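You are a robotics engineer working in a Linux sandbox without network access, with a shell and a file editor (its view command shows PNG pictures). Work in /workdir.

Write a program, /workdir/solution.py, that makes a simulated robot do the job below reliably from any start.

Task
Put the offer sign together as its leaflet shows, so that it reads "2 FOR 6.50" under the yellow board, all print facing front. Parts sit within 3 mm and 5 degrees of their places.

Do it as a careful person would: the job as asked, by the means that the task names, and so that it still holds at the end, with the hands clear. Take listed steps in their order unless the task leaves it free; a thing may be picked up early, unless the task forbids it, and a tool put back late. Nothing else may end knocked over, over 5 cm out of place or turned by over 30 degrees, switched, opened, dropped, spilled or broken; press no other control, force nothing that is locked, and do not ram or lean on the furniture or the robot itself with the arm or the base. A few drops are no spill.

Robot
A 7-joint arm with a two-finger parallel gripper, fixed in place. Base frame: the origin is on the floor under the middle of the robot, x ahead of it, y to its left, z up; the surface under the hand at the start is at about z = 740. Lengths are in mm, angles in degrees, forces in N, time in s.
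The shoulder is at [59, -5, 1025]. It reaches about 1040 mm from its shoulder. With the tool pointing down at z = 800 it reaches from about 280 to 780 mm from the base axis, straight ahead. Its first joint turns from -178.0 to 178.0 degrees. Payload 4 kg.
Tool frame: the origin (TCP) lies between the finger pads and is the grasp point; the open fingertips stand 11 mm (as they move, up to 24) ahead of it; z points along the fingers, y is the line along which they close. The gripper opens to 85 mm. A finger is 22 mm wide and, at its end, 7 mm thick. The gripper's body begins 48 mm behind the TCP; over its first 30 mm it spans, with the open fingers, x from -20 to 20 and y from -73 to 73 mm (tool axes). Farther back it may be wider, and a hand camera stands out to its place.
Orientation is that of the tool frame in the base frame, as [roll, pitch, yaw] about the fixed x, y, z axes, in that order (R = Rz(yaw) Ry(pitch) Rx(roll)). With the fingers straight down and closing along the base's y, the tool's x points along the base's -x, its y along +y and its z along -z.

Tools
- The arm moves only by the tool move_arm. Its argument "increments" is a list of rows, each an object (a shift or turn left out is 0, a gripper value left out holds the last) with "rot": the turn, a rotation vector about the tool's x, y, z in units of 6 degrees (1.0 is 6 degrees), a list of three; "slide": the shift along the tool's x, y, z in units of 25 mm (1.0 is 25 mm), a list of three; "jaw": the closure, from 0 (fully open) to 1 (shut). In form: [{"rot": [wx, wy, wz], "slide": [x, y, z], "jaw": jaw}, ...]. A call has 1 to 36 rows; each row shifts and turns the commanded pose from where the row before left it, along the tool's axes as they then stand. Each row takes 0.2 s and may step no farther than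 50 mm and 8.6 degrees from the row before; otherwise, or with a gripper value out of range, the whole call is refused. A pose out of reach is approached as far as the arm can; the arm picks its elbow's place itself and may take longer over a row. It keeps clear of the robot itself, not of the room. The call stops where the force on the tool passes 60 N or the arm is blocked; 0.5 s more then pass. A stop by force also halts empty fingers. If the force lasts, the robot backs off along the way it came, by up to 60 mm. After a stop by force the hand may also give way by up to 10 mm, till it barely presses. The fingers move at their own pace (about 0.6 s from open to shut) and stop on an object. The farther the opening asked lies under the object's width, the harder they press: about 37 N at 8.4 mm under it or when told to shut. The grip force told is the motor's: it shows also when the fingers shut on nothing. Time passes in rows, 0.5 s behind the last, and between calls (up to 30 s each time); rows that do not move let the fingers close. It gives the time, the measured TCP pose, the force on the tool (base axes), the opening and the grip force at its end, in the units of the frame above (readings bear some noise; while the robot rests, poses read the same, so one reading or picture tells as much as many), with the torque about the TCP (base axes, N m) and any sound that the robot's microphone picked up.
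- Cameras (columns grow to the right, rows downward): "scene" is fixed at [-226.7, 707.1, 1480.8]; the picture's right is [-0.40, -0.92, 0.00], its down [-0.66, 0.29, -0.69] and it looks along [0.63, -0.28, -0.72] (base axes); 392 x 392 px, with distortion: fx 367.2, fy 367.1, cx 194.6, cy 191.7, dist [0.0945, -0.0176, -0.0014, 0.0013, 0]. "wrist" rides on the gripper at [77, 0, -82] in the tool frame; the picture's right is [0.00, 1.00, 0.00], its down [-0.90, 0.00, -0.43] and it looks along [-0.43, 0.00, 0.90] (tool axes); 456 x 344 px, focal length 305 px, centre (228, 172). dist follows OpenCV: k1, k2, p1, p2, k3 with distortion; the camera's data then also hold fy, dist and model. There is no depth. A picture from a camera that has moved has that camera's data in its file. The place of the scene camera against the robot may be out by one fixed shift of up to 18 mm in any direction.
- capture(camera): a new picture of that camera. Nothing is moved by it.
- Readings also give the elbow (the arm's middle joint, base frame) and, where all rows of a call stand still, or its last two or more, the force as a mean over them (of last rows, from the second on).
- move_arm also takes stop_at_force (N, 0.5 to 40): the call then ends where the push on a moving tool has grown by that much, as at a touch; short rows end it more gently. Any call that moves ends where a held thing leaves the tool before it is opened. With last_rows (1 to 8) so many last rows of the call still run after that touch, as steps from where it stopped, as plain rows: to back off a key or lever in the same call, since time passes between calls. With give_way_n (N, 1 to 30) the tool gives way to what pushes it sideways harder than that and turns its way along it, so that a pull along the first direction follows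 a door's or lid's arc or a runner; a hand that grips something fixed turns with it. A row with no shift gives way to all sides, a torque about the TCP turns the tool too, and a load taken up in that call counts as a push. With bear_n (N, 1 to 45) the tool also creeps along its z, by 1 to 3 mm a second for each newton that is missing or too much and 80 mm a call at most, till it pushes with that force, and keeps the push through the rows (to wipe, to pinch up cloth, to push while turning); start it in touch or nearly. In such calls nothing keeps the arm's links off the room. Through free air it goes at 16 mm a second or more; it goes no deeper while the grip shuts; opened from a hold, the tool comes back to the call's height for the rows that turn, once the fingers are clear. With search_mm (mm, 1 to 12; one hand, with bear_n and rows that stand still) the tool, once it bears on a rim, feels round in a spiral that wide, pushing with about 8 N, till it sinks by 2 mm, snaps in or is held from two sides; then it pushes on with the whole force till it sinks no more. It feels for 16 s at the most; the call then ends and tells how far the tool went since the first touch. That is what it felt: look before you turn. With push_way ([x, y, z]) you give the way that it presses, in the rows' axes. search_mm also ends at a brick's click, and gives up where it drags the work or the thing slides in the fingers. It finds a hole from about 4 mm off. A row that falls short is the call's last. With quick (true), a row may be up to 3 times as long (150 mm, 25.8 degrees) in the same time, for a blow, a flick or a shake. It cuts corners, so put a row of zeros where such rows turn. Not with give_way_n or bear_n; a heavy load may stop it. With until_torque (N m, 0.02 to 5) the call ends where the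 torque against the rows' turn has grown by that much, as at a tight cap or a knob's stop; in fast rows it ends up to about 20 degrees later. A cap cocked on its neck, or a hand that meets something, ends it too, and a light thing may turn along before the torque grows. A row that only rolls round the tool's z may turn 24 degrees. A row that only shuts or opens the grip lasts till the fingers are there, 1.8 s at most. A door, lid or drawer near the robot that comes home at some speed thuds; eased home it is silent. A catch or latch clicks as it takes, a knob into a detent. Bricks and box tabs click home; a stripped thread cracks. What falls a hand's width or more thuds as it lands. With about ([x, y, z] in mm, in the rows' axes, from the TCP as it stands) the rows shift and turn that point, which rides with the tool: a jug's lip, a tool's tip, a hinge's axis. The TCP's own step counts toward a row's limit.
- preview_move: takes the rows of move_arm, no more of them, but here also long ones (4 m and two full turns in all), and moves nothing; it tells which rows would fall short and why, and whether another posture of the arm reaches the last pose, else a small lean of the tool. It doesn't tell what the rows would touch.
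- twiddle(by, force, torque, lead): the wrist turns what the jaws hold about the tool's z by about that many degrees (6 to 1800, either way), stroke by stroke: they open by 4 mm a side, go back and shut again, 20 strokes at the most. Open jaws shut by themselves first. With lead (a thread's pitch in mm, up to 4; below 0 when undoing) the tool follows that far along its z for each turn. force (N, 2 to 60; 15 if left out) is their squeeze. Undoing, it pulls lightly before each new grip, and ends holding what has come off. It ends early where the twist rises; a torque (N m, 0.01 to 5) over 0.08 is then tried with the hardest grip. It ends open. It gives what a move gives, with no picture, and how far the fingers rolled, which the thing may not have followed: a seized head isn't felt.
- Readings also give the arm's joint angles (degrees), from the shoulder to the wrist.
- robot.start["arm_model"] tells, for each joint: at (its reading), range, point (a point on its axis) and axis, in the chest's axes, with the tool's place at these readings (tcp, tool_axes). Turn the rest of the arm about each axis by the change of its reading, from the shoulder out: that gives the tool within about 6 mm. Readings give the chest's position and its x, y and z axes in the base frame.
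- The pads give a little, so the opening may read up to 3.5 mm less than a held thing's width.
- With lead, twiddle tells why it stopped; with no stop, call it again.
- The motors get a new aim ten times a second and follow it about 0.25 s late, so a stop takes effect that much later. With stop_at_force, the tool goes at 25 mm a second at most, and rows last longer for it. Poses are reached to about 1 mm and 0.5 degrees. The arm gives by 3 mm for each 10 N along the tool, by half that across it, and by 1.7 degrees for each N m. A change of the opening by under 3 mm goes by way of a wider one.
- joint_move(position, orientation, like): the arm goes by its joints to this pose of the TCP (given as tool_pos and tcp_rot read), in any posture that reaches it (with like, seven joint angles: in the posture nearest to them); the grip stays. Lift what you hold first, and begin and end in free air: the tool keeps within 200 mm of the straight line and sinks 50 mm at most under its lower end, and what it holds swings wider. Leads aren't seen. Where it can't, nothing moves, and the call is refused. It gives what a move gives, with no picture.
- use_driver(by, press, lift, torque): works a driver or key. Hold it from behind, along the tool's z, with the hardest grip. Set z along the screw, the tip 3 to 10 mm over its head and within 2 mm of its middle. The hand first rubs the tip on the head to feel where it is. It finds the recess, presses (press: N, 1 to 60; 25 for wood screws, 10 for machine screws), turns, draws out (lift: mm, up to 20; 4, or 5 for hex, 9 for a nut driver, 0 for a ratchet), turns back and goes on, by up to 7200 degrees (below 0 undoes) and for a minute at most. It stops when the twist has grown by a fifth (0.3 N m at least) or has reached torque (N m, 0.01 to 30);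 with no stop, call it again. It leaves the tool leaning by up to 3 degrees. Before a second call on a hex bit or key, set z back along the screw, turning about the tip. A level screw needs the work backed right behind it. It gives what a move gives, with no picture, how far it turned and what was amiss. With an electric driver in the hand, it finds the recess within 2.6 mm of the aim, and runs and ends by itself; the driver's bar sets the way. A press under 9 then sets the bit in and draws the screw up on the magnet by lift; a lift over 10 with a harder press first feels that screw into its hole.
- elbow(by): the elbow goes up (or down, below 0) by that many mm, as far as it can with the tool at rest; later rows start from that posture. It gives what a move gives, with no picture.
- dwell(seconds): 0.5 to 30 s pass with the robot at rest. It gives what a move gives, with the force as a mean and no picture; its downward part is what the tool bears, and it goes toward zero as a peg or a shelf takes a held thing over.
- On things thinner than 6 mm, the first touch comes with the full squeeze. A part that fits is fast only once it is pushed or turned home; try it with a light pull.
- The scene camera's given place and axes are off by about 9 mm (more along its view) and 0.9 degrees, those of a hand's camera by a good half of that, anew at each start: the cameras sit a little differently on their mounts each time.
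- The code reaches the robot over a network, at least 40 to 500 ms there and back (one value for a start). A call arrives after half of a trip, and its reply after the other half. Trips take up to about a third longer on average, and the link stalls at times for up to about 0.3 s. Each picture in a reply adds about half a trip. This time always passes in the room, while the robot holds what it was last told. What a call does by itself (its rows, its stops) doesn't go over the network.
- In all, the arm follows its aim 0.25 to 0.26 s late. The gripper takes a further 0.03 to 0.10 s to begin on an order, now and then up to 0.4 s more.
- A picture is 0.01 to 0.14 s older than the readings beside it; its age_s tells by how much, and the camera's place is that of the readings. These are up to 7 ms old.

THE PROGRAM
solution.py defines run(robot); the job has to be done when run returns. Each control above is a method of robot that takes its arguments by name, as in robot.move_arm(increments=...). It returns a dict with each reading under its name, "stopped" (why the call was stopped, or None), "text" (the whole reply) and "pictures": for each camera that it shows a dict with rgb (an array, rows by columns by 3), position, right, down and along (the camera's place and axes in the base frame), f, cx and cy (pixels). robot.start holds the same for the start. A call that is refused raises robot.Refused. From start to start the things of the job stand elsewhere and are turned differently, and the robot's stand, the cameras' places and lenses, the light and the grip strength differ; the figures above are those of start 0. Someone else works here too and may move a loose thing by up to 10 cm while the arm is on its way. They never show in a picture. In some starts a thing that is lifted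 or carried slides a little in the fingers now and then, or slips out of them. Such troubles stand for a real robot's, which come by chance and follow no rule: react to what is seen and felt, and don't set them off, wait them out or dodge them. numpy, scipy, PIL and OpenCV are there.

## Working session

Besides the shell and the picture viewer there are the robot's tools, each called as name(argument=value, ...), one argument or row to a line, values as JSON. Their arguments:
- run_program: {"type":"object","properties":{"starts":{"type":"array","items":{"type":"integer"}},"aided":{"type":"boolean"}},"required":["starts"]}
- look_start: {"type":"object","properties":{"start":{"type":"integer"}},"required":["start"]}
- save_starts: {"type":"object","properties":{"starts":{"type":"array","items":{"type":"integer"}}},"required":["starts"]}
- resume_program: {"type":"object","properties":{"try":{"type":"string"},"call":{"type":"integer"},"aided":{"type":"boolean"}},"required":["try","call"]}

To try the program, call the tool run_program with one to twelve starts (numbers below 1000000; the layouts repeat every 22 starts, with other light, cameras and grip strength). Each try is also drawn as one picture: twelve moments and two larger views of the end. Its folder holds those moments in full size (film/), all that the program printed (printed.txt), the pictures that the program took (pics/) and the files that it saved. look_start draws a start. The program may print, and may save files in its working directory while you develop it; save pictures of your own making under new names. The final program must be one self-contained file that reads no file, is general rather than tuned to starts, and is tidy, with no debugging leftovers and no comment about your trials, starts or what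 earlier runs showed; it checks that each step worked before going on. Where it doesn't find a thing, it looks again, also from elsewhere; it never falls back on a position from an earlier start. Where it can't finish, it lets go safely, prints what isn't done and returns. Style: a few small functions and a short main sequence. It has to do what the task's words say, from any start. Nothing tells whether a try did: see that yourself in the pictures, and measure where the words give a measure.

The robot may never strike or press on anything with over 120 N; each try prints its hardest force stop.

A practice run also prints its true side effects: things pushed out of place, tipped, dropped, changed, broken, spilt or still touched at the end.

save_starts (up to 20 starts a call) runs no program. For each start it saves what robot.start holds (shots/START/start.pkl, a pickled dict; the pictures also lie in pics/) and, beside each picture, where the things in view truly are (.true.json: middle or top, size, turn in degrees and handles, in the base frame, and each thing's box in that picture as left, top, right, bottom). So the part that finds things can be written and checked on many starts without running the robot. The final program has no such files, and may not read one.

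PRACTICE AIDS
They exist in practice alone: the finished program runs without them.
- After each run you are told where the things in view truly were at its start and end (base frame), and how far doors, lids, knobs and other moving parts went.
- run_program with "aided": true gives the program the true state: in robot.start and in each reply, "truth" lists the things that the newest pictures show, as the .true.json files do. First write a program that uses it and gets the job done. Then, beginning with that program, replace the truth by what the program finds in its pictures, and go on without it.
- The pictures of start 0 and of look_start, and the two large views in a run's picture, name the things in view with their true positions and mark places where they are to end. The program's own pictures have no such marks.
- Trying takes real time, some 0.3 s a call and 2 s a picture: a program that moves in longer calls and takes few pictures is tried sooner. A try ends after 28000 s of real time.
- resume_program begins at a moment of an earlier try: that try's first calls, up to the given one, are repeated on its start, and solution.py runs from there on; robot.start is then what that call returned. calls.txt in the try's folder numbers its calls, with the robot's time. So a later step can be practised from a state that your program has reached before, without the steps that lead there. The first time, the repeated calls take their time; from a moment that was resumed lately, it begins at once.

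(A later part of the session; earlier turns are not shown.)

```bash
cd /workdir; cat build.sh; wc -l src/*; cat src/1_geometry.py src/2_vision.py
```

```text
#!/bin/bash
cd /workdir; cat src/[0-9]_*.py > solution.py
[ "$1" = final ] || { cat dev/dbg.py >> solution.py; echo "$1" >> solution.py; }
python3 -c "import solution" && wc -l solution.py
  257 src/1_geometry.py
  295 src/2_vision.py
   51 src/3_print.py
   90 src/4_arm.py
  132 src/5_bench.py
  352 src/6_job.py
 1177 total
"""Put the offer sign together: "2 FOR 6.50", end piece, two posts, yellow board.

Things are found by fitting their known shapes to the hand camera's pictures. Each part is
measured again in the hand, lowered into its joint under a force stop, and checked in place.
Poses are 4 x 4 matrices in the base frame; lengths are in mm, angles in degrees.
"""
from collections import namedtuple
from dataclasses import dataclass, replace
from functools import cached_property, lru_cache, partial
from itertools import combinations, product

import cv2
import numpy as np
from numpy.linalg import inv, norm
from scipy.ndimage import maximum_filter
from scipy.spatial.transform import Rotation

TABLE = 740.0
OPEN = 85.0


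class Trouble(Exception):
    """A step went wrong: look at the table again and retry."""


# ---------------------------------------------------------------- geometry

def pose(shift=(0, 0, 0), turn=(0, 0, 0)):
    T = np.eye(4)
    T[:3, :3] = Rotation.from_rotvec(turn, degrees=True).as_matrix()
    T[:3, 3] = shift
    return T


def spin(yaw):
    return pose(turn=(0, 0, yaw))


def up(height):
    return pose((0, 0, height))


def apply(T, points):
    return np.asarray(points, float) @ T[:3, :3].T + T[:3, 3]


def turn_of(T):
    return Rotation.from_matrix(T[:3, :3]).as_rotvec(degrees=True)


def bearing(v):
    return np.degrees(np.arctan2(v[1], v[0]))


def wrap(angle):
    return (angle + 180) % 360 - 180


def unit(v):
    return v / norm(v)


def ramp(x, zero, one):
    return np.clip((x - zero) / (one - zero), 0, 1)


def nudges(frame, span, steps):
    """A grid of motions: shifts along and turns about the frame's axes, up to span each way."""
    steps = np.int32(np.greater(span, 0) * steps)
    grid = np.array(list(product(*[np.arange(-n, n + 1) * s / max(n, 1) for s, n in zip(span, steps)])))
    moves = np.tile(np.eye(4), (len(grid), 1, 1))
    moves[:, :3, :3] = Rotation.from_rotvec(grid[:, 3:], degrees=True).as_matrix()
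    moves[:, :3, 3] = grid[:, :3]
    return frame @ moves @ inv(frame)


# A solid is convex and has eight corners: four below, four above.
FACES = np.array([(0, 1, 2, 3), (4, 5, 6, 7), (0, 1, 5, 4), (1, 2, 6, 5), (2, 3, 7, 6), (3, 0, 4, 7)])


def rect(x0, x1, y0, y1):
    return [(x0, y0), (x1, y0), (x1, y1), (x0, y1)]


def prism(outline, z0, z1, top=None):
    return np.array([(x, y, z0) for x, y in outline] + [(x, y, z1) for x, y in top or outline], float)


def box(x0, x1, y0, y1, z0, z1):
    return prism(rect(x0, x1, y0, y1), z0, z1)


def both(solid):
    return [solid, solid * (1, -1, 1)]


def planes(solids):
    corners = solids[:, FACES]
    middle = corners.mean(2)
    normal = np.cross(corners[:, :, 2] - corners[:, :, 0], corners[:, :, 3] - corners[:, :, 1])
    outward = np.sign(((middle - solids.mean(1)[:, None]) * normal).sum(-1))
    normal *= (outward / norm(normal, axis=-1))[..., None]
    return normal, (normal * middle).sum(-1)


def heights(points, solids):
    """How far each point lies outside each face of each solid: faces x solids x points."""
    normal, offset = planes(solids)
    return normal.transpose(1, 0, 2) @ points.T - offset.T[..., None]


def distance(points, solids):
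    return heights(points, solids).max(0).min(0)


def hidden(points, eye, solids):
    """Whether a solid lies between the eye and each point."""
    h = heights(np.vstack([points, eye]), solids) + 0.05
    a, b = h[..., :-1], h[..., -1:]
    crossing = a / np.where(abs(a - b) < 1e-9, 1e-9, a - b)
    enter = np.where(a > 0, np.where(b > 0, 2, crossing), 0).max(0)
    leave = np.where((b > 0) & (a <= 0), crossing, 1).min(0)
    return (enter < leave).any(0)


class Shape:
    """A union of solids, with points spaced along its outer edges."""

    def __init__(self, name, colours, solids, step=2.5):
        self.name, self.colours, self.solids, self.step = name, colours.split(), np.array(solids), step
        low, high = self.solids.min((0, 1)), self.solids.max((0, 1))
        self.centre, self.size = (low + high) / 2, high - low
        rows = []
        for corners, normal in zip(self.solids, planes(self.solids)[0]):
            for i, j in combinations(range(6), 2):
                shared = sorted(set(FACES[i]) & set(FACES[j]))
                if shared:
                    a, b = corners[shared]
                    count = max(1, round(norm(b - a) / step))
                    rows += [(a + (b - a) * (k + 0.5) / count, unit(b - a), normal[i], normal[j])
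                             for k in range(count)]
        point, along, n1, n2 = np.array(rows).transpose(1, 0, 2)
        outer = np.minimum(distance(point + 0.1 * n1 - 0.05 * n2, self.solids),
                           distance(point + 0.1 * n2 - 0.05 * n1, self.solids)) > 0
        self.points, self.along = point[outer], along[outer]

    @cached_property
    def cloud(self):
        """Points scattered in and closely around the shape."""
        random = np.random.default_rng(0)
        points = random.choice(self.points, 400)
        points[:100] = (points[:100] + points[100:200]) / 2
        return points + random.normal(0, 2 + self.size.max() / 30, points.shape)


# ---------------------------------------------------------------- the kit
# In a part's own axes x runs along the sign to the right, -y is its front and z is up.

def tongue(x):
    return [prism([(x - 5.2, -5.5), (x, -3.4), (x, 3.4), (x - 5.2, 5.5)], 3, 47)]


def lips(x, z0, z1):
    return both(prism([(x - 5.5, 6.5), (x, 3.9), (x, 11), (x - 5.5, 11)], z0, z1))


def socket(x0, x1, middle, z0, z1):
    return [box(x0, middle - 5.35, -11, 11, z0, z1), box(middle + 5.35, x1, -11, 11, z0, z1),
            *both(box(middle - 5.35, middle + 5.35, 5.35, 11, z0, z1))]


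def block(length):
    half = length / 2
    return Shape("block", "red", [box(-half, half - 5.5, -11, 11, 0, 50), *tongue(-half), *lips(half, 0, 50)])


def fingertip(opening):
    return np.sqrt(57 ** 2 - (opening / 2 - 6) ** 2) - 33


@lru_cache(None)
def hand_shape(opening):
    """Fingers, links, wrist and camera in the tool frame."""
    half, tip = opening / 2, fingertip(opening)
    return Shape("hand", "black", [
        *both(box(-11.5, 11.5, half, half + 8, tip - 38, tip)),
        *both(prism(rect(-20, 20, half + 1, half + 33), tip - 50, tip - 16, rect(-14, 14, half + 4, half + 17))),
        *both(prism(rect(-20, 20, 0, 60 + half * 0.3), -78, tip - 50, rect(-20, 20, half * 0.7, half + 33))),
        box(-45, 45, -45, 45, -340, -78), box(50, 112, -25, 25, -125, -68)], 8)


FIGURE, POINTED, WORD = block(34), block(44), block(58)
BLOCKS = (FIGURE, POINTED, WORD)
SHAPE_OF = {"2": FIGURE, "5": FIGURE, "0": FIGURE, "3": FIGURE, "6.": POINTED, "8.": POINTED, "FOR": WORD}
END = Shape("end piece", "black", socket(-13.9, 13.8, 1.9, 0, 50) + tongue(-13.9) + [box(-5, 9, -7, 7, 0, 18)])
DOVETAILED = (*BLOCKS, END)
TOWER = Shape("tower", "black", socket(-14, 8.5, -2, 0, 50) + lips(14, 0, 50))
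PLATE = Shape("foot", "black red", [box(-138.8, 138.8, -36, 36, 0, 12), *both(box(-138.8, 138.8, 12, 36, 12, 17)),
                                    box(131, 138.8, -12, 12, 12, 17), box(-138.8, -131, -12, 12, 12, 17)], 3)
POST = Shape("post", "white", [prism(rect(-4, 4, -4, 4), 0, 3, rect(-4.9, 4.9, -4.9, 4.9)),
                               box(-4.9, 4.9, -4.9, 4.9, 3, 30), box(-7, 7, -7, 7, 30, 42),
                               box(-7, 0, -7, 7, 42, 105), *both(box(0, 7, 1.85, 7, 42, 100)),
                               *both(prism(rect(0, 7, 1.85, 7), 100, 105, rect(0, 7, 3.9, 7)))], 1.8)
BOARD = Shape("board", "yellow", [box(-117.5, 117.5, -1.5, 1.5, 0, 78)], 3)
RACK = Shape("rack", "wood", [box(-45, 45, -25, 25, 0, 30)], 3)
STAND = Shape("stand", "wood yellow", [box(-80, 80, -30, 30, 0, 22)], 4)
LEAFLET = Shape("leaflet", "white", [prism(rect(-210, 210, -96.5, -90), 0, 265, rect(-210, 210, 90, 96.5))], 7)
DOWN = pose(turn=(180, 0, 0))
SQUARE_TURNS = [pose(turn=turn) for turn in Rotation.create_group("O").as_rotvec(degrees=True)]


@dataclass(eq=False)
class Thing:
    shape: Shape
    T: np.ndarray
    score: float = 0.0
    text: str = None

    @property
    def solids(self):
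        return apply(self.T, self.shape.solids)

    @property
    def points(self):
        return apply(self.T, self.shape.points)

    @property
    def centre(self):
        return apply(self.T, self.shape.centre)

    @property
    def upright(self):
        return self.T[2, 2] > 0.9

    def moved(self, motion):
        return replace(self, T=motion @ self.T)

    def turned(self, turn):
        """The thing turned about its own centre, in its own axes."""
        return replace(self, T=self.T @ pose(self.shape.centre) @ turn @ pose(-self.shape.centre))


def joined(shape, *parts):
    return Shape(shape.name, " ".join(shape.colours), np.vstack([shape.solids] + [p.solids for p in parts]),
                 shape.step)


def on_table(shape, spot, turn):
    thing = Thing(shape, turn)
    return thing.moved(pose((*(spot[:2] - thing.centre[:2]), TABLE - thing.solids[..., 2].min())))


TOWER_ON_FOOT = Thing(TOWER, pose((-116.9, 0, 12)))
BOARD_IN_STAND = Thing(BOARD, up(6))
POSTS_IN_RACK = [Thing(POST, pose((x, 0, 6), (0, 0, -90))) for x in (-26, 26)]
FOOT, FULL_STAND = joined(PLATE, TOWER_ON_FOOT), joined(STAND, BOARD_IN_STAND)

# ---------------------------------------------------------------- seeing

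CAMERA = pose((77, 0, -81.6), (0, -25.5, 0)) @ spin(90)
SURE, CERTAIN = 0.48, 0.62
Edges = namedtuple("Edges", "points pixels normals lengths")


def blur(image, sigma):
    return cv2.GaussianBlur(np.float32(image), (0, 0), sigma)


def leading(things, count):
    return sorted(things, key=lambda thing: -thing.score)[:count]


def best(things):
    return leading(things, 1)[0]


def flat(shift, turn):
    return shift, shift, 0, 0, 0, turn


def sample(image, pixels):
    return np.concatenate([cv2.remap(image, rows, None, cv2.INTER_LINEAR, borderMode=cv2.BORDER_REPLICATE)
                           for rows in np.array_split(np.float32(pixels), len(pixels) // 30000 + 1)])


class View:
    """A picture of the hand camera. mount is the camera's error on its mount."""

    def __init__(self, picture, opening, mount):
        self.image, self.mount = blur(picture["rgb"], 0.6), mount
        self.focal, self.middle = picture["f"], np.array([picture["cx"], picture["cy"]]) - 0.5
        axes = np.column_stack([picture["right"], picture["down"], picture["along"]])
        self.given = pose(picture["position"], turn_of(axes))
        self.tool = self.given @ inv(CAMERA)
        self.fingers = apply(self.tool, hand_shape(round(opening)).solids[:6])

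    @property
    def eye(self):
        return (self.given @ self.mount)[:3, 3]

    def project(self, points):
        p = apply(inv(self.given @ self.mount), points)
        return self.focal * p[..., :2] / np.maximum(p[..., 2:], 1) + self.middle

    def project_moved(self, moves, points):
        return self.project(points @ moves[:, :3, :3].transpose(0, 2, 1) + moves[:, None, :3, 3])

    def point_at(self, pixel, z):
        ray = (self.given @ self.mount)[:3, :3] @ np.append((pixel - self.middle) / self.focal, 1)
        return self.eye + ray * (z - self.eye[2]) / min(ray[2], -0.01)

    def cover(self, solids):
        """Mask of the pixels that these solids cover, slightly widened."""
        mask = np.zeros(self.image.shape[:2], np.uint8)
        for corners in self.project(solids):
            cv2.fillConvexPoly(mask, cv2.convexHull(np.int32(np.round(corners))), 1)
        return np.float32(cv2.dilate(mask, np.ones((5, 5))))

    @cached_property
    def free(self):
        free = 1 - self.cover(self.fingers)
        free[[0, -1]] = free[:, [0, -1]] = 0
        return free

    @cached_property
    def masks(self):
        """How much each pixel looks like each material, judged against the table's own colour."""
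        r, g, b = np.log(self.image + 8).transpose(2, 0, 1)
        beige = (abs(r - g - 0.1) < 0.17) & (abs(b - g + 0.25) < 0.19) & (g > np.percentile(g, 35))
        red, blue, light = (c - np.median(c[beige] if beige.any() else c) for c in (r - g, b - g, g))
        masks = {
            "red": ramp(red, 0.15, 0.4) * ramp(blue, -0.25, 0),
            "black": ramp(3 * blue - light, 0.5, 0.9) * ramp(light, -0.05, -0.25) * ramp(abs(red), 0.35, 0.22),
            "wood": ramp(red - blue, 0.06, 0.2) * ramp(red, 0.45, 0.35) * ramp(blue, -0.6, -0.4),
            "yellow": ramp(blue, -0.3, -0.6),
            "white": ramp(blue - red, 0.07, 0.17) * ramp(light, -0.8, -0.5),
            "table": ramp(abs(red) + abs(blue), 0.17, 0.08) * ramp(light, -1.1, -0.7)}
        return {name: np.float32(mask) * self.free for name, mask in masks.items()}

    @cached_property
    def edge_field(self):
        """Edge strength, as a vector at twice the angle of the edge's normal."""
        image = np.log(blur(self.image, 0.8) + 25)
        gy, gx = np.gradient(image, axis=(0, 1))
        xx, yy, xy = (gx * gx).sum(2), (gy * gy).sum(2), (gx * gy).sum(2)
        return blur(np.dstack([xx - yy, 2 * xy]) / (xx + yy + 0.05 ** 2)[..., None], 0.7)

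    def edges(self, thing, others=()):
        """The thing's edge points that this picture should show."""
        shape = thing.shape
        points = apply(thing.T, shape.points)
        pixels = self.project(points)
        along = self.project(apply(thing.T, shape.points + shape.along)) - pixels
        scale = norm(along, axis=1)
        seen = ((pixels > 4) & (pixels < np.array(self.image.shape[1::-1]) - 5)).all(1)
        seen &= scale * norm(points - self.eye, axis=1) > 0.2 * self.focal
        solids = np.concatenate([thing.solids, self.fingers] + [other.solids for other in others])
        seen[seen] = ~hidden(points[seen], self.eye, solids)
        in_shadow = points[:, 2] < TABLE + 1
        lengths = scale * shape.step * np.where(in_shadow, 0.4, 1)
        return Edges(shape.points[seen], pixels[seen],
                     along[seen, ::-1] * (-1, 1) / scale[seen, None], lengths[seen])

    def nearest_steps(self, edges, reach):
        """For each edge point: how far along its normal the picture has a step, and how clear it is."""
        if not len(edges.points):
            return np.zeros(0), np.zeros(0)
        offsets = np.arange(-reach - 1.5, reach + 1.6, 0.5)
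        across = edges.pixels[:, None] + offsets[:, None] * edges.normals[:, None]
        along = edges.normals[:, None, ::-1] * (-1, 1)
        colour = sum(sample(self.image, across + k * along) for k in (-1.5, -0.5, 0.5, 1.5)) / 4
        slope = norm(colour[:, 4:] + colour[:, 3:-1] - colour[:, 1:-3] - colour[:, :-4], axis=2) / 3
        left, mid, right, offsets = slope[:, :-2], slope[:, 1:-1], slope[:, 2:], offsets[3:-3]
        merit = ((mid >= left) & (mid > right)) * mid / (mid + 15) * np.exp(-(offsets / reach) ** 2)
        best = np.arange(len(merit)), merit.argmax(1)
        left, mid, right, found = left[best], mid[best], right[best], merit[best] > 0
        fine = found * 0.25 * (right - left) / np.maximum(2 * mid - left - right, 1e-3)
        return offsets[best[1]] + fine, found * mid ** 2 / (mid ** 2 + 16)

    def support(self, thing, others=()):
        """The share of the thing's expected edges that the picture bears out."""
        edges = self.edges(thing, others)
        offset, clearness = self.nearest_steps(edges, 2)
        return edges.lengths @ (clearness * np.exp(-offset ** 2)) / (edges.lengths.sum() + 15)


def fit(thing, views, frame, sigma, others=(), reaches=(3, 2, 2), mount_sigma=(0,) * 6):
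    """Move the thing (and the camera's mount) till its edges lie on those in the pictures."""
    sigma = np.diag(np.r_[sigma, mount_sigma])
    sigma = sigma[sigma.any(1)]
    mount, x, eye = views[0].mount, np.zeros(len(sigma)), np.eye(len(sigma))

    def placed(x):
        change = x @ sigma
        for view in views:
            view.mount = mount @ pose(change[6:9], change[9:])
        return thing.moved(frame @ pose(change[:3], change[3:6]) @ inv(frame))

    def across(x):
        T = placed(x).T
        return np.concatenate([(view.project(apply(T, e.points)) * e.normals).sum(1)
                               for view, e in zip(views, edges)])

    for reach in reaches:
        edges = [view.edges(placed(x), others) for view in views]
        offset, weight = np.hstack([view.nearest_steps(e, reach) for view, e in zip(views, edges)])
        weight *= np.concatenate([e.lengths for e in edges]) / 3
        slopes = (np.array([across(x + 0.01 * d) for d in eye]) - across(x)) / 0.01
        step = np.zeros(len(x))
        for scale in reach * np.array([0.7, 0.4, 0.25, 0.25]):
            weighted = slopes * weight / (1 + ((step @ slopes - offset) / scale) ** 2)
            step = np.linalg.solve(weighted @ slopes.T + eye, weighted @ offset - x)
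        x = x + step
    result = placed(x)
    result.score = min(view.support(result, others) for view in views)
    return result


def match_edges(view, thing, span, others, frame):
    """Move the thing, within span, to where its edges best meet those of the picture."""
    edges = view.edges(thing, others)
    if len(edges.points) < 10:
        return replace(thing, score=0.0)
    points, (nx, ny) = apply(thing.T, edges.points), edges.normals.T
    swing = np.radians(norm(points - frame[:3, 3], axis=1).mean())
    pixels = np.repeat([1, swing], 3) * span * view.focal / norm(points - view.eye, axis=1).mean()
    moves = nudges(frame, span, np.round(pixels / 2))
    strength = sample(view.edge_field, view.project_moved(moves, points))
    merit = (strength * np.c_[nx * nx - ny * ny, 2 * nx * ny]).sum(2) @ edges.lengths / edges.lengths.sum()
    return replace(thing.moved(moves[merit.argmax()]), score=merit.max())


def track(view, thing, span, others=(), frame=None):
    """Measure the thing's pose, which lies within span of where it is thought to be."""
    frame = pose(thing.centre) if frame is None else frame
    return best(fit(start, [view], frame, span, others)
                for start in (thing, match_edges(view, thing, span, others, frame)))


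def colour_mask(view, shape, others):
    """+1 where the picture has the shape's colours, -1 where it has not, 0 where something hides it."""
    mask = np.minimum(sum(view.masks[colour] for colour in shape.colours), 1)
    if shape in (*BLOCKS, BOARD):
        outlines, _ = cv2.findContours(np.uint8(mask > 0.5), cv2.RETR_EXTERNAL, cv2.CHAIN_APPROX_NONE)
        filled = cv2.drawContours(np.zeros_like(mask), outlines, -1, 1, cv2.FILLED)
        mask = np.maximum(mask, cv2.erode(filled, np.ones((3, 3))))
    return np.float32((2 * mask - 1) * view.free * np.prod([1 - view.cover(t.solids) for t in others], axis=0))


def match_outline(masks, thing, span, steps=2):
    """Move the thing, within span, to where its outline best holds each view's colour mask."""
    cloud, moves, merit = apply(thing.T, thing.shape.cloud), nudges(pose(thing.centre), span, steps), 0
    for view, mask in masks.items():
        inside = hidden(2 * cloud - view.eye, view.eye, thing.solids)
        weights = np.where(inside, 0.5 / max(inside.sum(), 1), -0.5 / max((~inside).sum(), 1))
        merit += sample(mask, view.project_moved(moves, cloud)) @ weights / len(masks)
    return replace(thing.moved(moves[merit.argmax()]), score=merit.max())


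def explain(view, shapes, pixel, others=()):
    """The shape and pose of a standing thing that best explain the picture around this pixel."""
    masks, guesses, size = {view: colour_mask(view, shapes[0], others)}, [], shapes[0].size.max()
    reach, steps, keep = (size * 0.45 - 10, 7, 2) if size > 80 else (8, 2, 12)
    for shape, yaw in product(shapes, range(0, 180, 15)):
        spot = view.point_at(pixel, TABLE + shape.centre[2])
        guess = match_outline(masks, on_table(shape, spot, spin(yaw)), flat(reach, 0), steps)
        guesses.append(match_outline(masks, guess, flat(reach / 4, 6 * (size > 80))))
    span = flat(7, 400 / size)
    guesses = [match_edges(view, match_outline(masks, guess, flat(reach / 10, 2)).turned(spin(yaw)), span, others,
                           pose(guess.centre)) for guess, yaw in product(leading(guesses, keep), (0, 180))]
    things = [fit(guess, [view], pose(guess.centre), span, others) for guess in leading(guesses, 5)]
    return best(replace(t, score=(t.score + match_outline(masks, t, flat(0, 0)).score) / 2) for t in things)


def explain_fallen(masks, shape, spot, others):
    """The pose, any way up, of a thing near this spot that best explains several pictures."""
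    views, reach = list(masks), shape.size.max() / 3.5
    turns = Rotation.random(400, random_state=0).as_rotvec(degrees=True)
    guesses = [match_outline(masks, Thing(shape, pose(spot, turn) @ pose(-shape.centre)), (reach, reach, 16, 0, 0, 0))
               for turn in turns]
    for share, keep in (1, 40), (0.7, 20), (0.5, 10), (0.3, 6), (0.15, 4):
        span = share * np.repeat([reach / 3, 12], 3)
        guesses = [match_outline(masks, guess, span, 1) for guess in leading(guesses, keep)]
    alike = [turn for turn in SQUARE_TURNS if np.allclose(abs(turn[:3, :3]) @ shape.size, shape.size, atol=12)]
    things = [fit(match_outline(masks, guess.turned(turn), (2, 2, 2, 3, 3, 3), 1), views, pose(guess.centre),
                  (5, 5, 5, 8, 8, 8), others, (6, 4, 3, 2)) for guess, turn in product(guesses, alike)]
    return best(replace(t, score=np.mean([view.support(t, others) for view in views])) for t in things)


def patches(masks, shape, near):
    """Places where the views agree on the shape's colour, the likeliest first."""
    grid = np.mgrid[-360:361:5, -360:361:5, 3:80:8].T + (*near[:2], TABLE)
    votes = np.array([[sample(mask, view.project(level)) for level in grid] for view, mask in masks.items()])
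    filled = np.maximum(votes.sum(0) / (abs(votes).sum(0) + 1), 0)
    sigma = np.median(shape.size) / 15
    blobs = np.array([blur(level, sigma) - blur(level, 4 * sigma) for level in filled])
    blobs /= 1 + (norm((grid - near)[..., :2], axis=-1) / 200) ** 2
    peaks = (blobs == maximum_filter(blobs, (21, 13, 13))) & (blobs > 0.08)
    return grid[peaks][np.argsort(-blobs[peaks])]


def detect(view, shapes, others=()):
    """Everything in the picture that might have one of these shapes, apart from the other things."""
    mask = np.maximum(colour_mask(view, shapes[0], others), 0)
    size = np.sqrt(np.prod(np.sort(shapes[0].size)[1:]))
    sigma = size / 3.5 * view.focal / (view.eye[2] - TABLE)
    blobs = blur(mask, sigma) - 0.8 * blur(mask, 2 * sigma)
    peaks = (blobs == maximum_filter(blobs, int(2 * sigma) + 1)) & (blobs > 0.08)
    peaks &= blur(view.masks["table"], 2.5 * sigma) > 0.25
    pixels = sorted(np.argwhere(peaks), key=lambda p: -blobs[tuple(p)])[:10 if size < 60 else 4]
    return [explain(view, shapes, pixel[::-1], others) for pixel in pixels]


def find_leaflet(views, guess):
    """The leaflet is white paper with bare table in front of it and at both sides."""
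    x, y = np.mgrid[-260:261:20, -138:0:12].reshape(2, -1)
    paper = (abs(x) < 210) & (y > -96.5)
    points = np.c_[x, y, paper * (y + 96.5) * 1.42]
    for share in (1, 0.2, 0.05):
        moves = nudges(guess, np.array([240, 150, 0, 0, 0, 35]) * share, 7)
        merit = sum(sample(view.masks["white"] - view.masks["table"],
                           view.project_moved(moves, apply(guess, points))) for view in views)
        guess = moves[(np.clip(merit, -1, 1) @ (paper - paper.mean())).argmax()] @ guess
    return Thing(LEAFLET, guess)


def find(views, shapes, count, others):
    """Up to count things of these shapes, each taken from the picture that shows it best."""
    found, guesses = [], [(thing.score + 0.3 * sample(view.free, view.project(thing.points)[None]).mean(), thing)
                          for view in views for thing in detect(view, shapes, others) if thing.score > SURE]
    for _, thing in sorted(guesses, key=lambda guess: -guess[0]):
        points = np.vstack([thing.points, (thing.points + thing.centre) / 2])
        if all((distance(points, other.solids) < 0).mean() < 0.03 for other in others + found):
            found.append(thing)
    return found[:count]


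def fit_mount(views, foot, others):
    """Fit the foot and the camera's mount together, from pictures that show the whole foot."""
    seen = []
    for view in views:
        view.mount, guess, masks = pose(), foot, {view: colour_mask(view, foot.shape, ())}
        for span in (24, 8):
            guess = match_outline(masks, guess, (span, span, span / 2, 0, 0, span / 8), 3)
        seen.append(track(view, guess, (5, 5, 9, 0, 0, 1.5), others))
    terms = np.vstack([np.c_[np.eye(3)[:, :2], -view.given[:3, :3]] for view in views])
    answer = np.linalg.lstsq(terms, np.concatenate([t.centre - foot.centre for t in seen]), rcond=None)[0]
    for view in views:
        view.mount = pose(answer[2:])
    foot = on_table(foot.shape, foot.centre[:2] + answer[:2], spin(bearing(sum(t.T[:, 0] for t in seen))))
    foot = fit(foot, views, foot.T, flat(9, 2), others, (6, 5, 4, 3), (9, 9, 9, 0.6, 0.6, 0.6))
    return max(foot, foot.turned(spin(180)), key=lambda t: sum(view.support(t, others) for view in views))
```

```bash
cd /workdir; cat src/3_print.py src/4_arm.py src/5_bench.py
```

```text
# The left 30 mm of each block's front, in cells of 3 mm.
PRINTS = dict(zip(("2", "5", "0", "3", "6.", "8.", "FOR"), np.array([".+#".index(c) for c in "".join("""
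..++##++.. .++++++++. ...++++... ..++###+.. ...+##+... ..++##++.. ..........
.+######+. .+#######. ..+####+.. .+######+. ..+#####.. .+######.. ..........
.+##++###. .+##+++++. .+###+##+. .+##++###. .+###+##+. .###++##+. ..........
.+#+..+##. .+##...... .+##+.+##. .+#+..+##. .+##..+++. .##+..##+. .####.+###
......+##. .+##++++.. .###..+##. ......+##. .##++++... .+##..##+. +#++++##+#
.....+##+. .+######+. .##+..+##+ ....####+. .######+.. ..######.. +#+..+#+..
....+###+. .+##++###. .##+...##+ ....####+. .#######+. ..######.. +##+++#...
...+##++.. ..++..+##+ .##+...##+ ....++###. .##+..+#+. .+#+++##+. +#++++#..+
..+##+.... .......##+ .+#+..+##. .++...+##+ .##+..+##. .##+..+##. .#....#+++
.+##+..... .+++...##+ .+#+..+#+. .##+..+##+ .+#+..+#+. .##+..+#+. .+....++++
.++++++++. .++++.+++. .++++++++. .+##++###. .+##++##+. .+##+++#+. ..........
.+++++++++ ..+++++++. ..++++++.. ..++###++. ..+####+.. ..++++++.. ..........
.++++++++. ....+++... ...++++... ...+++++.. ...++++... ...++++... ..........
""".split())]).reshape(13, 7, 10).transpose(1, 0, 2)))


def front_of(view, thing, image, xs, zs):
    """The image as it lies on the thing's front face, seen square on."""
    x, z = np.meshgrid(xs, zs)
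    return sample(image, view.project(apply(thing.T, np.dstack([x, 0 * x - thing.shape.size[1] / 2, z]))))


def facing(view, thing):
    return -thing.T[:3, 1] @ unit(view.eye - thing.centre)


def read_block(view, block):
    """The block with its front where the print is, and with its text if that shows."""
    shown = block if facing(view, block) > 0 else block.turned(DOWN)
    if facing(view, shown) < 0.2:
        return block
    left = 2 - block.shape.solids[..., 0].max()
    face = front_of(view, shown, view.image, left + np.arange(0, 30, 0.5), np.arange(43, 4, -0.5))
    ink = cv2.resize(face[..., 1], (10, 13), interpolation=cv2.INTER_AREA)
    if ink.std() < 0.08 * np.median(face[..., 0]):
        return shown.turned(DOWN)
    likeness, text = max((np.corrcoef(ink.ravel(), cells.ravel())[0, 1], text) for text, cells in PRINTS.items()
                         if SHAPE_OF[text] is block.shape)
    return replace(shown, text=text) if likeness > 0.75 else block


def read_board(view, board, flip):
    """The board, flipped if need be so that its front is where the red print is."""
    shown = board if facing(view, board) > 0 else board.turned(flip)
    face = front_of(view, shown, view.image, np.arange(-80, 80), np.arange(28, 52))
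    redness = np.log((face[..., 0] + 8) / (face[..., 1] + 8))
    return shown if np.ptp(np.percentile(redness, (25, 85))) > 0.25 else shown.turned(flip)


# ---------------------------------------------------------------- the arm

UPPER_ARM, FOREARM, HAND, REACH = 421.0, 314.0, 310.0, 729.0


class Arm:
    """Moves the tool to poses. aim is the pose last commanded."""

    def __init__(self, robot):
        start = robot.start
        self.robot, self.reply = robot, start
        self.shoulder = np.array(start["arm_model"]["point"][1]) @ start["chest axes"] + start["chest position"]
        self.aim = self.tool

    @property
    def tool(self):
        turn = Rotation.from_euler("xyz", self.reply["tcp_rot"], degrees=True)
        return pose(self.reply["tool_pos"], turn.as_rotvec(degrees=True))

    @property
    def opening(self):
        return float(np.clip(self.reply["gripper_width"], 0, OPEN))

    def wrist(self, T):
        return apply(T, (0, 0, -HAND)) - self.shoulder

    def posture(self, T):
        """With the elbow up: how far it stands out, and the forearm's direction in the tool's axes."""
        wrist = self.wrist(T)
        span = min(norm(wrist), REACH)
        along = (UPPER_ARM ** 2 - FOREARM ** 2 + span ** 2) / (2 * span)
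        upward = unit((0, 0, wrist @ wrist) - wrist * wrist[2])
        elbow = unit(wrist) * along + upward * np.sqrt(max(UPPER_ARM ** 2 - along ** 2, 0))
        return elbow[:2] @ unit(wrist[:2]), unit(wrist - elbow) @ T[:3, :3]

    def reaches(self, T):
        wrist, (elbow, forearm) = self.wrist(T), self.posture(T)
        return (norm(wrist) <= REACH and norm(wrist[:2]) > 240 and elbow > 40
                and -0.35 < forearm[2] < 0.9 and abs(bearing(forearm)) < 167)

    def raised(self, T, z):
        """The pose lifted to that height, and drawn in as far as the arm's reach demands."""
        T = up(max(z - T[2, 3], 0)) @ T
        wrist = self.wrist(T)
        excess = norm(wrist[:2]) - np.sqrt(max(REACH ** 2 - wrist[2] ** 2, 0))
        return pose(-max(excess, 0) * unit(wrist * (1, 1, 0))) @ T

    def between(self, start, goal, step):
        """Poses from start to goal, rolling the way that the last joint allows."""
        def numbers(T):
            roll = bearing((T[0, 0] - T[1, 1], T[1, 0] + T[0, 1]))
            around = bearing(self.wrist(T)) + bearing(self.posture(T)[1])
            return np.r_[T[:3, 3], turn_of(T @ DOWN @ spin(-roll)), around + wrap(roll - around)]

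        a, b = numbers(start), numbers(goal)
        count = int(max(norm((b - a)[:3]) / step, norm((b - a)[3:]) / 7)) + 2
        return [pose(n[:3], n[3:6]) @ spin(n[6]) @ DOWN for n in np.linspace(a, b, count)]

    def move(self, *goals, step=25, **options):
        """Go through the goals. Returns whether the arm got there without a stop."""
        poses = [self.aim]
        for goal in goals:
            if not np.allclose(goal, poses[-1]):
                poses += self.between(poses[-1], goal, step)[1:] + [goal]
        poses += poses[-1:] * 2
        rows = [{"slide": list(D[:3, 3] / 25), "rot": list(turn_of(D) / 6)}
                for D in inv(poses[:-1]) @ poses[1:]]
        for first in range(0, len(rows), 36):
            self.reply = self.robot.move_arm(increments=rows[first:first + 36], **options)
            if self.reply["stopped"] or "out of reach" in self.reply["text"]:
                self.aim = self.tool
                return False
        error = inv(poses[-1]) @ self.tool
        trust = 0 if norm(self.reply["ft_force"]) > 3 else 0.4 if norm(error[:3, 3]) < 1.2 else 0.9
        self.aim = poses[-1] @ pose(trust * error[:3, 3], trust * turn_of(error))
        return True

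    def go(self, *goals, **options):
        if not self.move(*goals, **options):
            raise Trouble(f"the arm stopped on its way ({self.reply['stopped'] or 'out of reach'})")

    def raise_elbow(self):
        if abs(self.reply["joint angles"][2]) > 28:
            self.reply = self.robot.elbow(by=200)
            self.aim = self.tool

    def grip(self, opening):
        self.reply = self.robot.move_arm(increments=[{"jaw": 1 - min(opening, OPEN) / OPEN}, {}, {}])


# ---------------------------------------------------------------- the table

class Bench:
    """What is known of the things on the table, and ways of moving and looking among them.

    held lists the part in the hand, posed in the tool frame; left is that part where it left the hand.
    fresh tells that nothing has been handled since the last survey.
    """

    def __init__(self, robot):
        self.robot, self.arm, self.mount = robot, Arm(robot), pose()
        self.things, self.views, self.area, self.fresh = [], [], [], False
        self.held, self.grasp, self.left = [], None, None
        self.sign, self.seated = FOOT, [TOWER_ON_FOOT]
        scene = robot.start["pictures"]["scene"]
        eye, along = np.array(scene["position"]), np.array(scene["along"])
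        middle = eye + along * (TABLE - eye[2]) / along[2]
        self.ahead = pose((*self.arm.shoulder[:2], TABLE), (0, 0, bearing(middle - self.arm.shoulder)))

    def all(self, *shapes):
        return [thing for thing in self.things if thing.shape in shapes]

    def the(self, shape):
        if not self.all(shape):
            raise Trouble(f"no {shape.name} is in sight")
        return self.all(shape)[0]

    def update(self, old, *new):
        self.things = [thing for thing in self.things if thing is not old] + list(new)

    def around(self, *things):
        """Whatever else is on the table or in the hand."""
        return [t for t in self.things if t not in things] + [t.moved(self.arm.tool) for t in self.held]

    def near_side(self, thing):
        """The bearing of that long side of the thing which faces the robot."""
        return bearing(thing.T[:, 1] * np.sign(thing.T[:3, 1] @ (self.arm.shoulder - thing.centre)))

    def clearance(self, T, opening=None, ignore=()):
        """The least gap between the table or its things and the hand with its load at this pose."""
        moving = [Thing(hand_shape(round(opening or self.arm.opening)), T)]
        moving += [t.moved(T) for t in self.held if t not in ignore]
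        points, solids = np.vstack([t.points for t in moving]), np.vstack([t.solids for t in moving])
        gaps = [solids[..., 2].min() - TABLE]
        for thing in self.things:
            if thing not in ignore and norm(points - thing.centre, axis=1).min() < norm(thing.shape.size) / 2 + 40:
                gaps += [distance(points, thing.solids).min(), distance(thing.points, solids).min()]
        return min(gaps)

    def travel(self, goal):
        """Up, across and down: above the height of the blocks, and clear of all taller things."""
        arm = self.arm
        arm.raise_elbow()
        for z in np.arange(min(arm.aim[2, 3], goal[2, 3], TABLE + 400), TABLE + 480, 10):
            start, end = arm.raised(arm.aim, z), arm.raised(goal, z)
            if all(self.clearance(T, ignore=self.things) > 56 and self.clearance(T) > 20
                   for T in arm.between(start, end, 20)):
                break
        arm.go(start, end, goal)

    def snap(self):
        return View(self.robot.capture(camera="wrist")["pictures"]["wrist"], self.arm.opening, self.mount)

    def look_from(self, T):
        self.travel(T)
        if not self.held and self.arm.opening < OPEN - 3:
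            self.arm.grip(OPEN)
        return self.snap()

    def holding(self):
        """Whether the part is still between the fingers."""
        if self.held and not 0.5 < self.arm.opening / self.grasp.width < 1.6:
            self.left = self.held.pop().moved(self.arm.tool)
        return bool(self.held)

    def measure(self, view, thing, span, frame=None):
        """Update the thing's pose from this picture."""
        seen = track(view, thing, span, self.around(thing), frame)
        if seen.score < 0.4:
            raise Trouble(f"the {thing.shape.name} is not where it was")
        self.update(thing, seen)
        return seen

    def look_at(self, target, sides, slants=(25, 12, 0), away=230):
        """A picture of the target from the first slant and side that the hand can get to."""
        def effort(T):
            return 3 * np.degrees(np.arccos(min(-T[2, 2], 1))) + 2 * len(self.arm.between(self.arm.aim, T, 50))

        from_robot = [(slant, bearing(self.arm.shoulder - target)) for slant in (10, 25, 40)]
        for slant, side in [*product(slants, sides), *from_robot]:
            eye = pose(target) @ spin(side) @ pose(turn=(0, slant, 0)) @ up(away) @ DOWN
            poses = [eye @ spin(roll) @ pose(turn=(pitch, 0, 0)) @ inv(CAMERA)
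                     for roll, pitch in product(range(0, 360, 15), (-3, 14))]
            for T in sorted(filter(self.arm.reaches, poses), key=effort):
                if T[2, 2] < -0.65 and self.clearance(T, OPEN) > 25:
                    return self.look_from(T)
        raise Trouble("there is no way to get a close look")

    def overview(self, turn, lean):
        return self.ahead @ spin(turn) @ pose((445, 0, 690)) @ DOWN @ pose(turn=(0, lean, 0)) @ up(HAND)

    def survey(self, shift=0):
        """Look over the table and note where everything stands."""
        stations = zip(range(-48, 49, 12), [27, 7] * 5)
        views = [self.look_from(self.overview(turn + shift, lean)) for turn, lean in stations]
        emptied = any(part and part.shape is BOARD for part in [self.left, *self.held])
        things = find(views, [self.sign], 1, [])
        things += find(views, [STAND if emptied else FULL_STAND], 1, things)
        if things:
            behind = pose((*things[-1].centre[:2], TABLE), (0, 0, bearing(things[-1].centre - self.arm.shoulder)))
            things.append(find_leaflet(views, behind @ pose((200, 0, 0), (0, 0, -90))))
        things += find(views, [RACK], 1, things)
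        things += [post.moved(t.T) for t in things if t.shape is RACK and not emptied for post in POSTS_IN_RACK]
        things += find(views, BLOCKS, 7, things)
        if END not in [t.shape for t in self.seated + self.held]:
            things += find(views, [END], 1, things)
        self.views, self.things, self.fresh = views, things, True
        self.area += [t.points[:, :2] for t in things if t.score > CERTAIN]

    def calibrate(self):
        """Find how the camera sits on its mount, from pictures of the foot taken from all sides."""
        foot = self.the(self.sign)
        side, others = bearing(foot.centre - self.arm.shoulder), self.around(foot)
        views = [self.look_at(foot.centre, [side + turn], away=270) for turn in (-135, -45, 45, 135)]
        foot = fit_mount(views, foot, others)
        views += [self.look_at(TOWER_ON_FOOT.moved(foot.T).centre, [side + turn], away=200) for turn in (90, -90)]
        if fit(foot, views, foot.T, flat(5, 1), others, (5, 4, 3, 2, 2), (5, 5, 5, 0.6, 0.6, 0.6)).score < 0.45:
            raise Trouble("the pictures of the foot do not agree")
        self.mount = views[0].mount
        self.survey()
```

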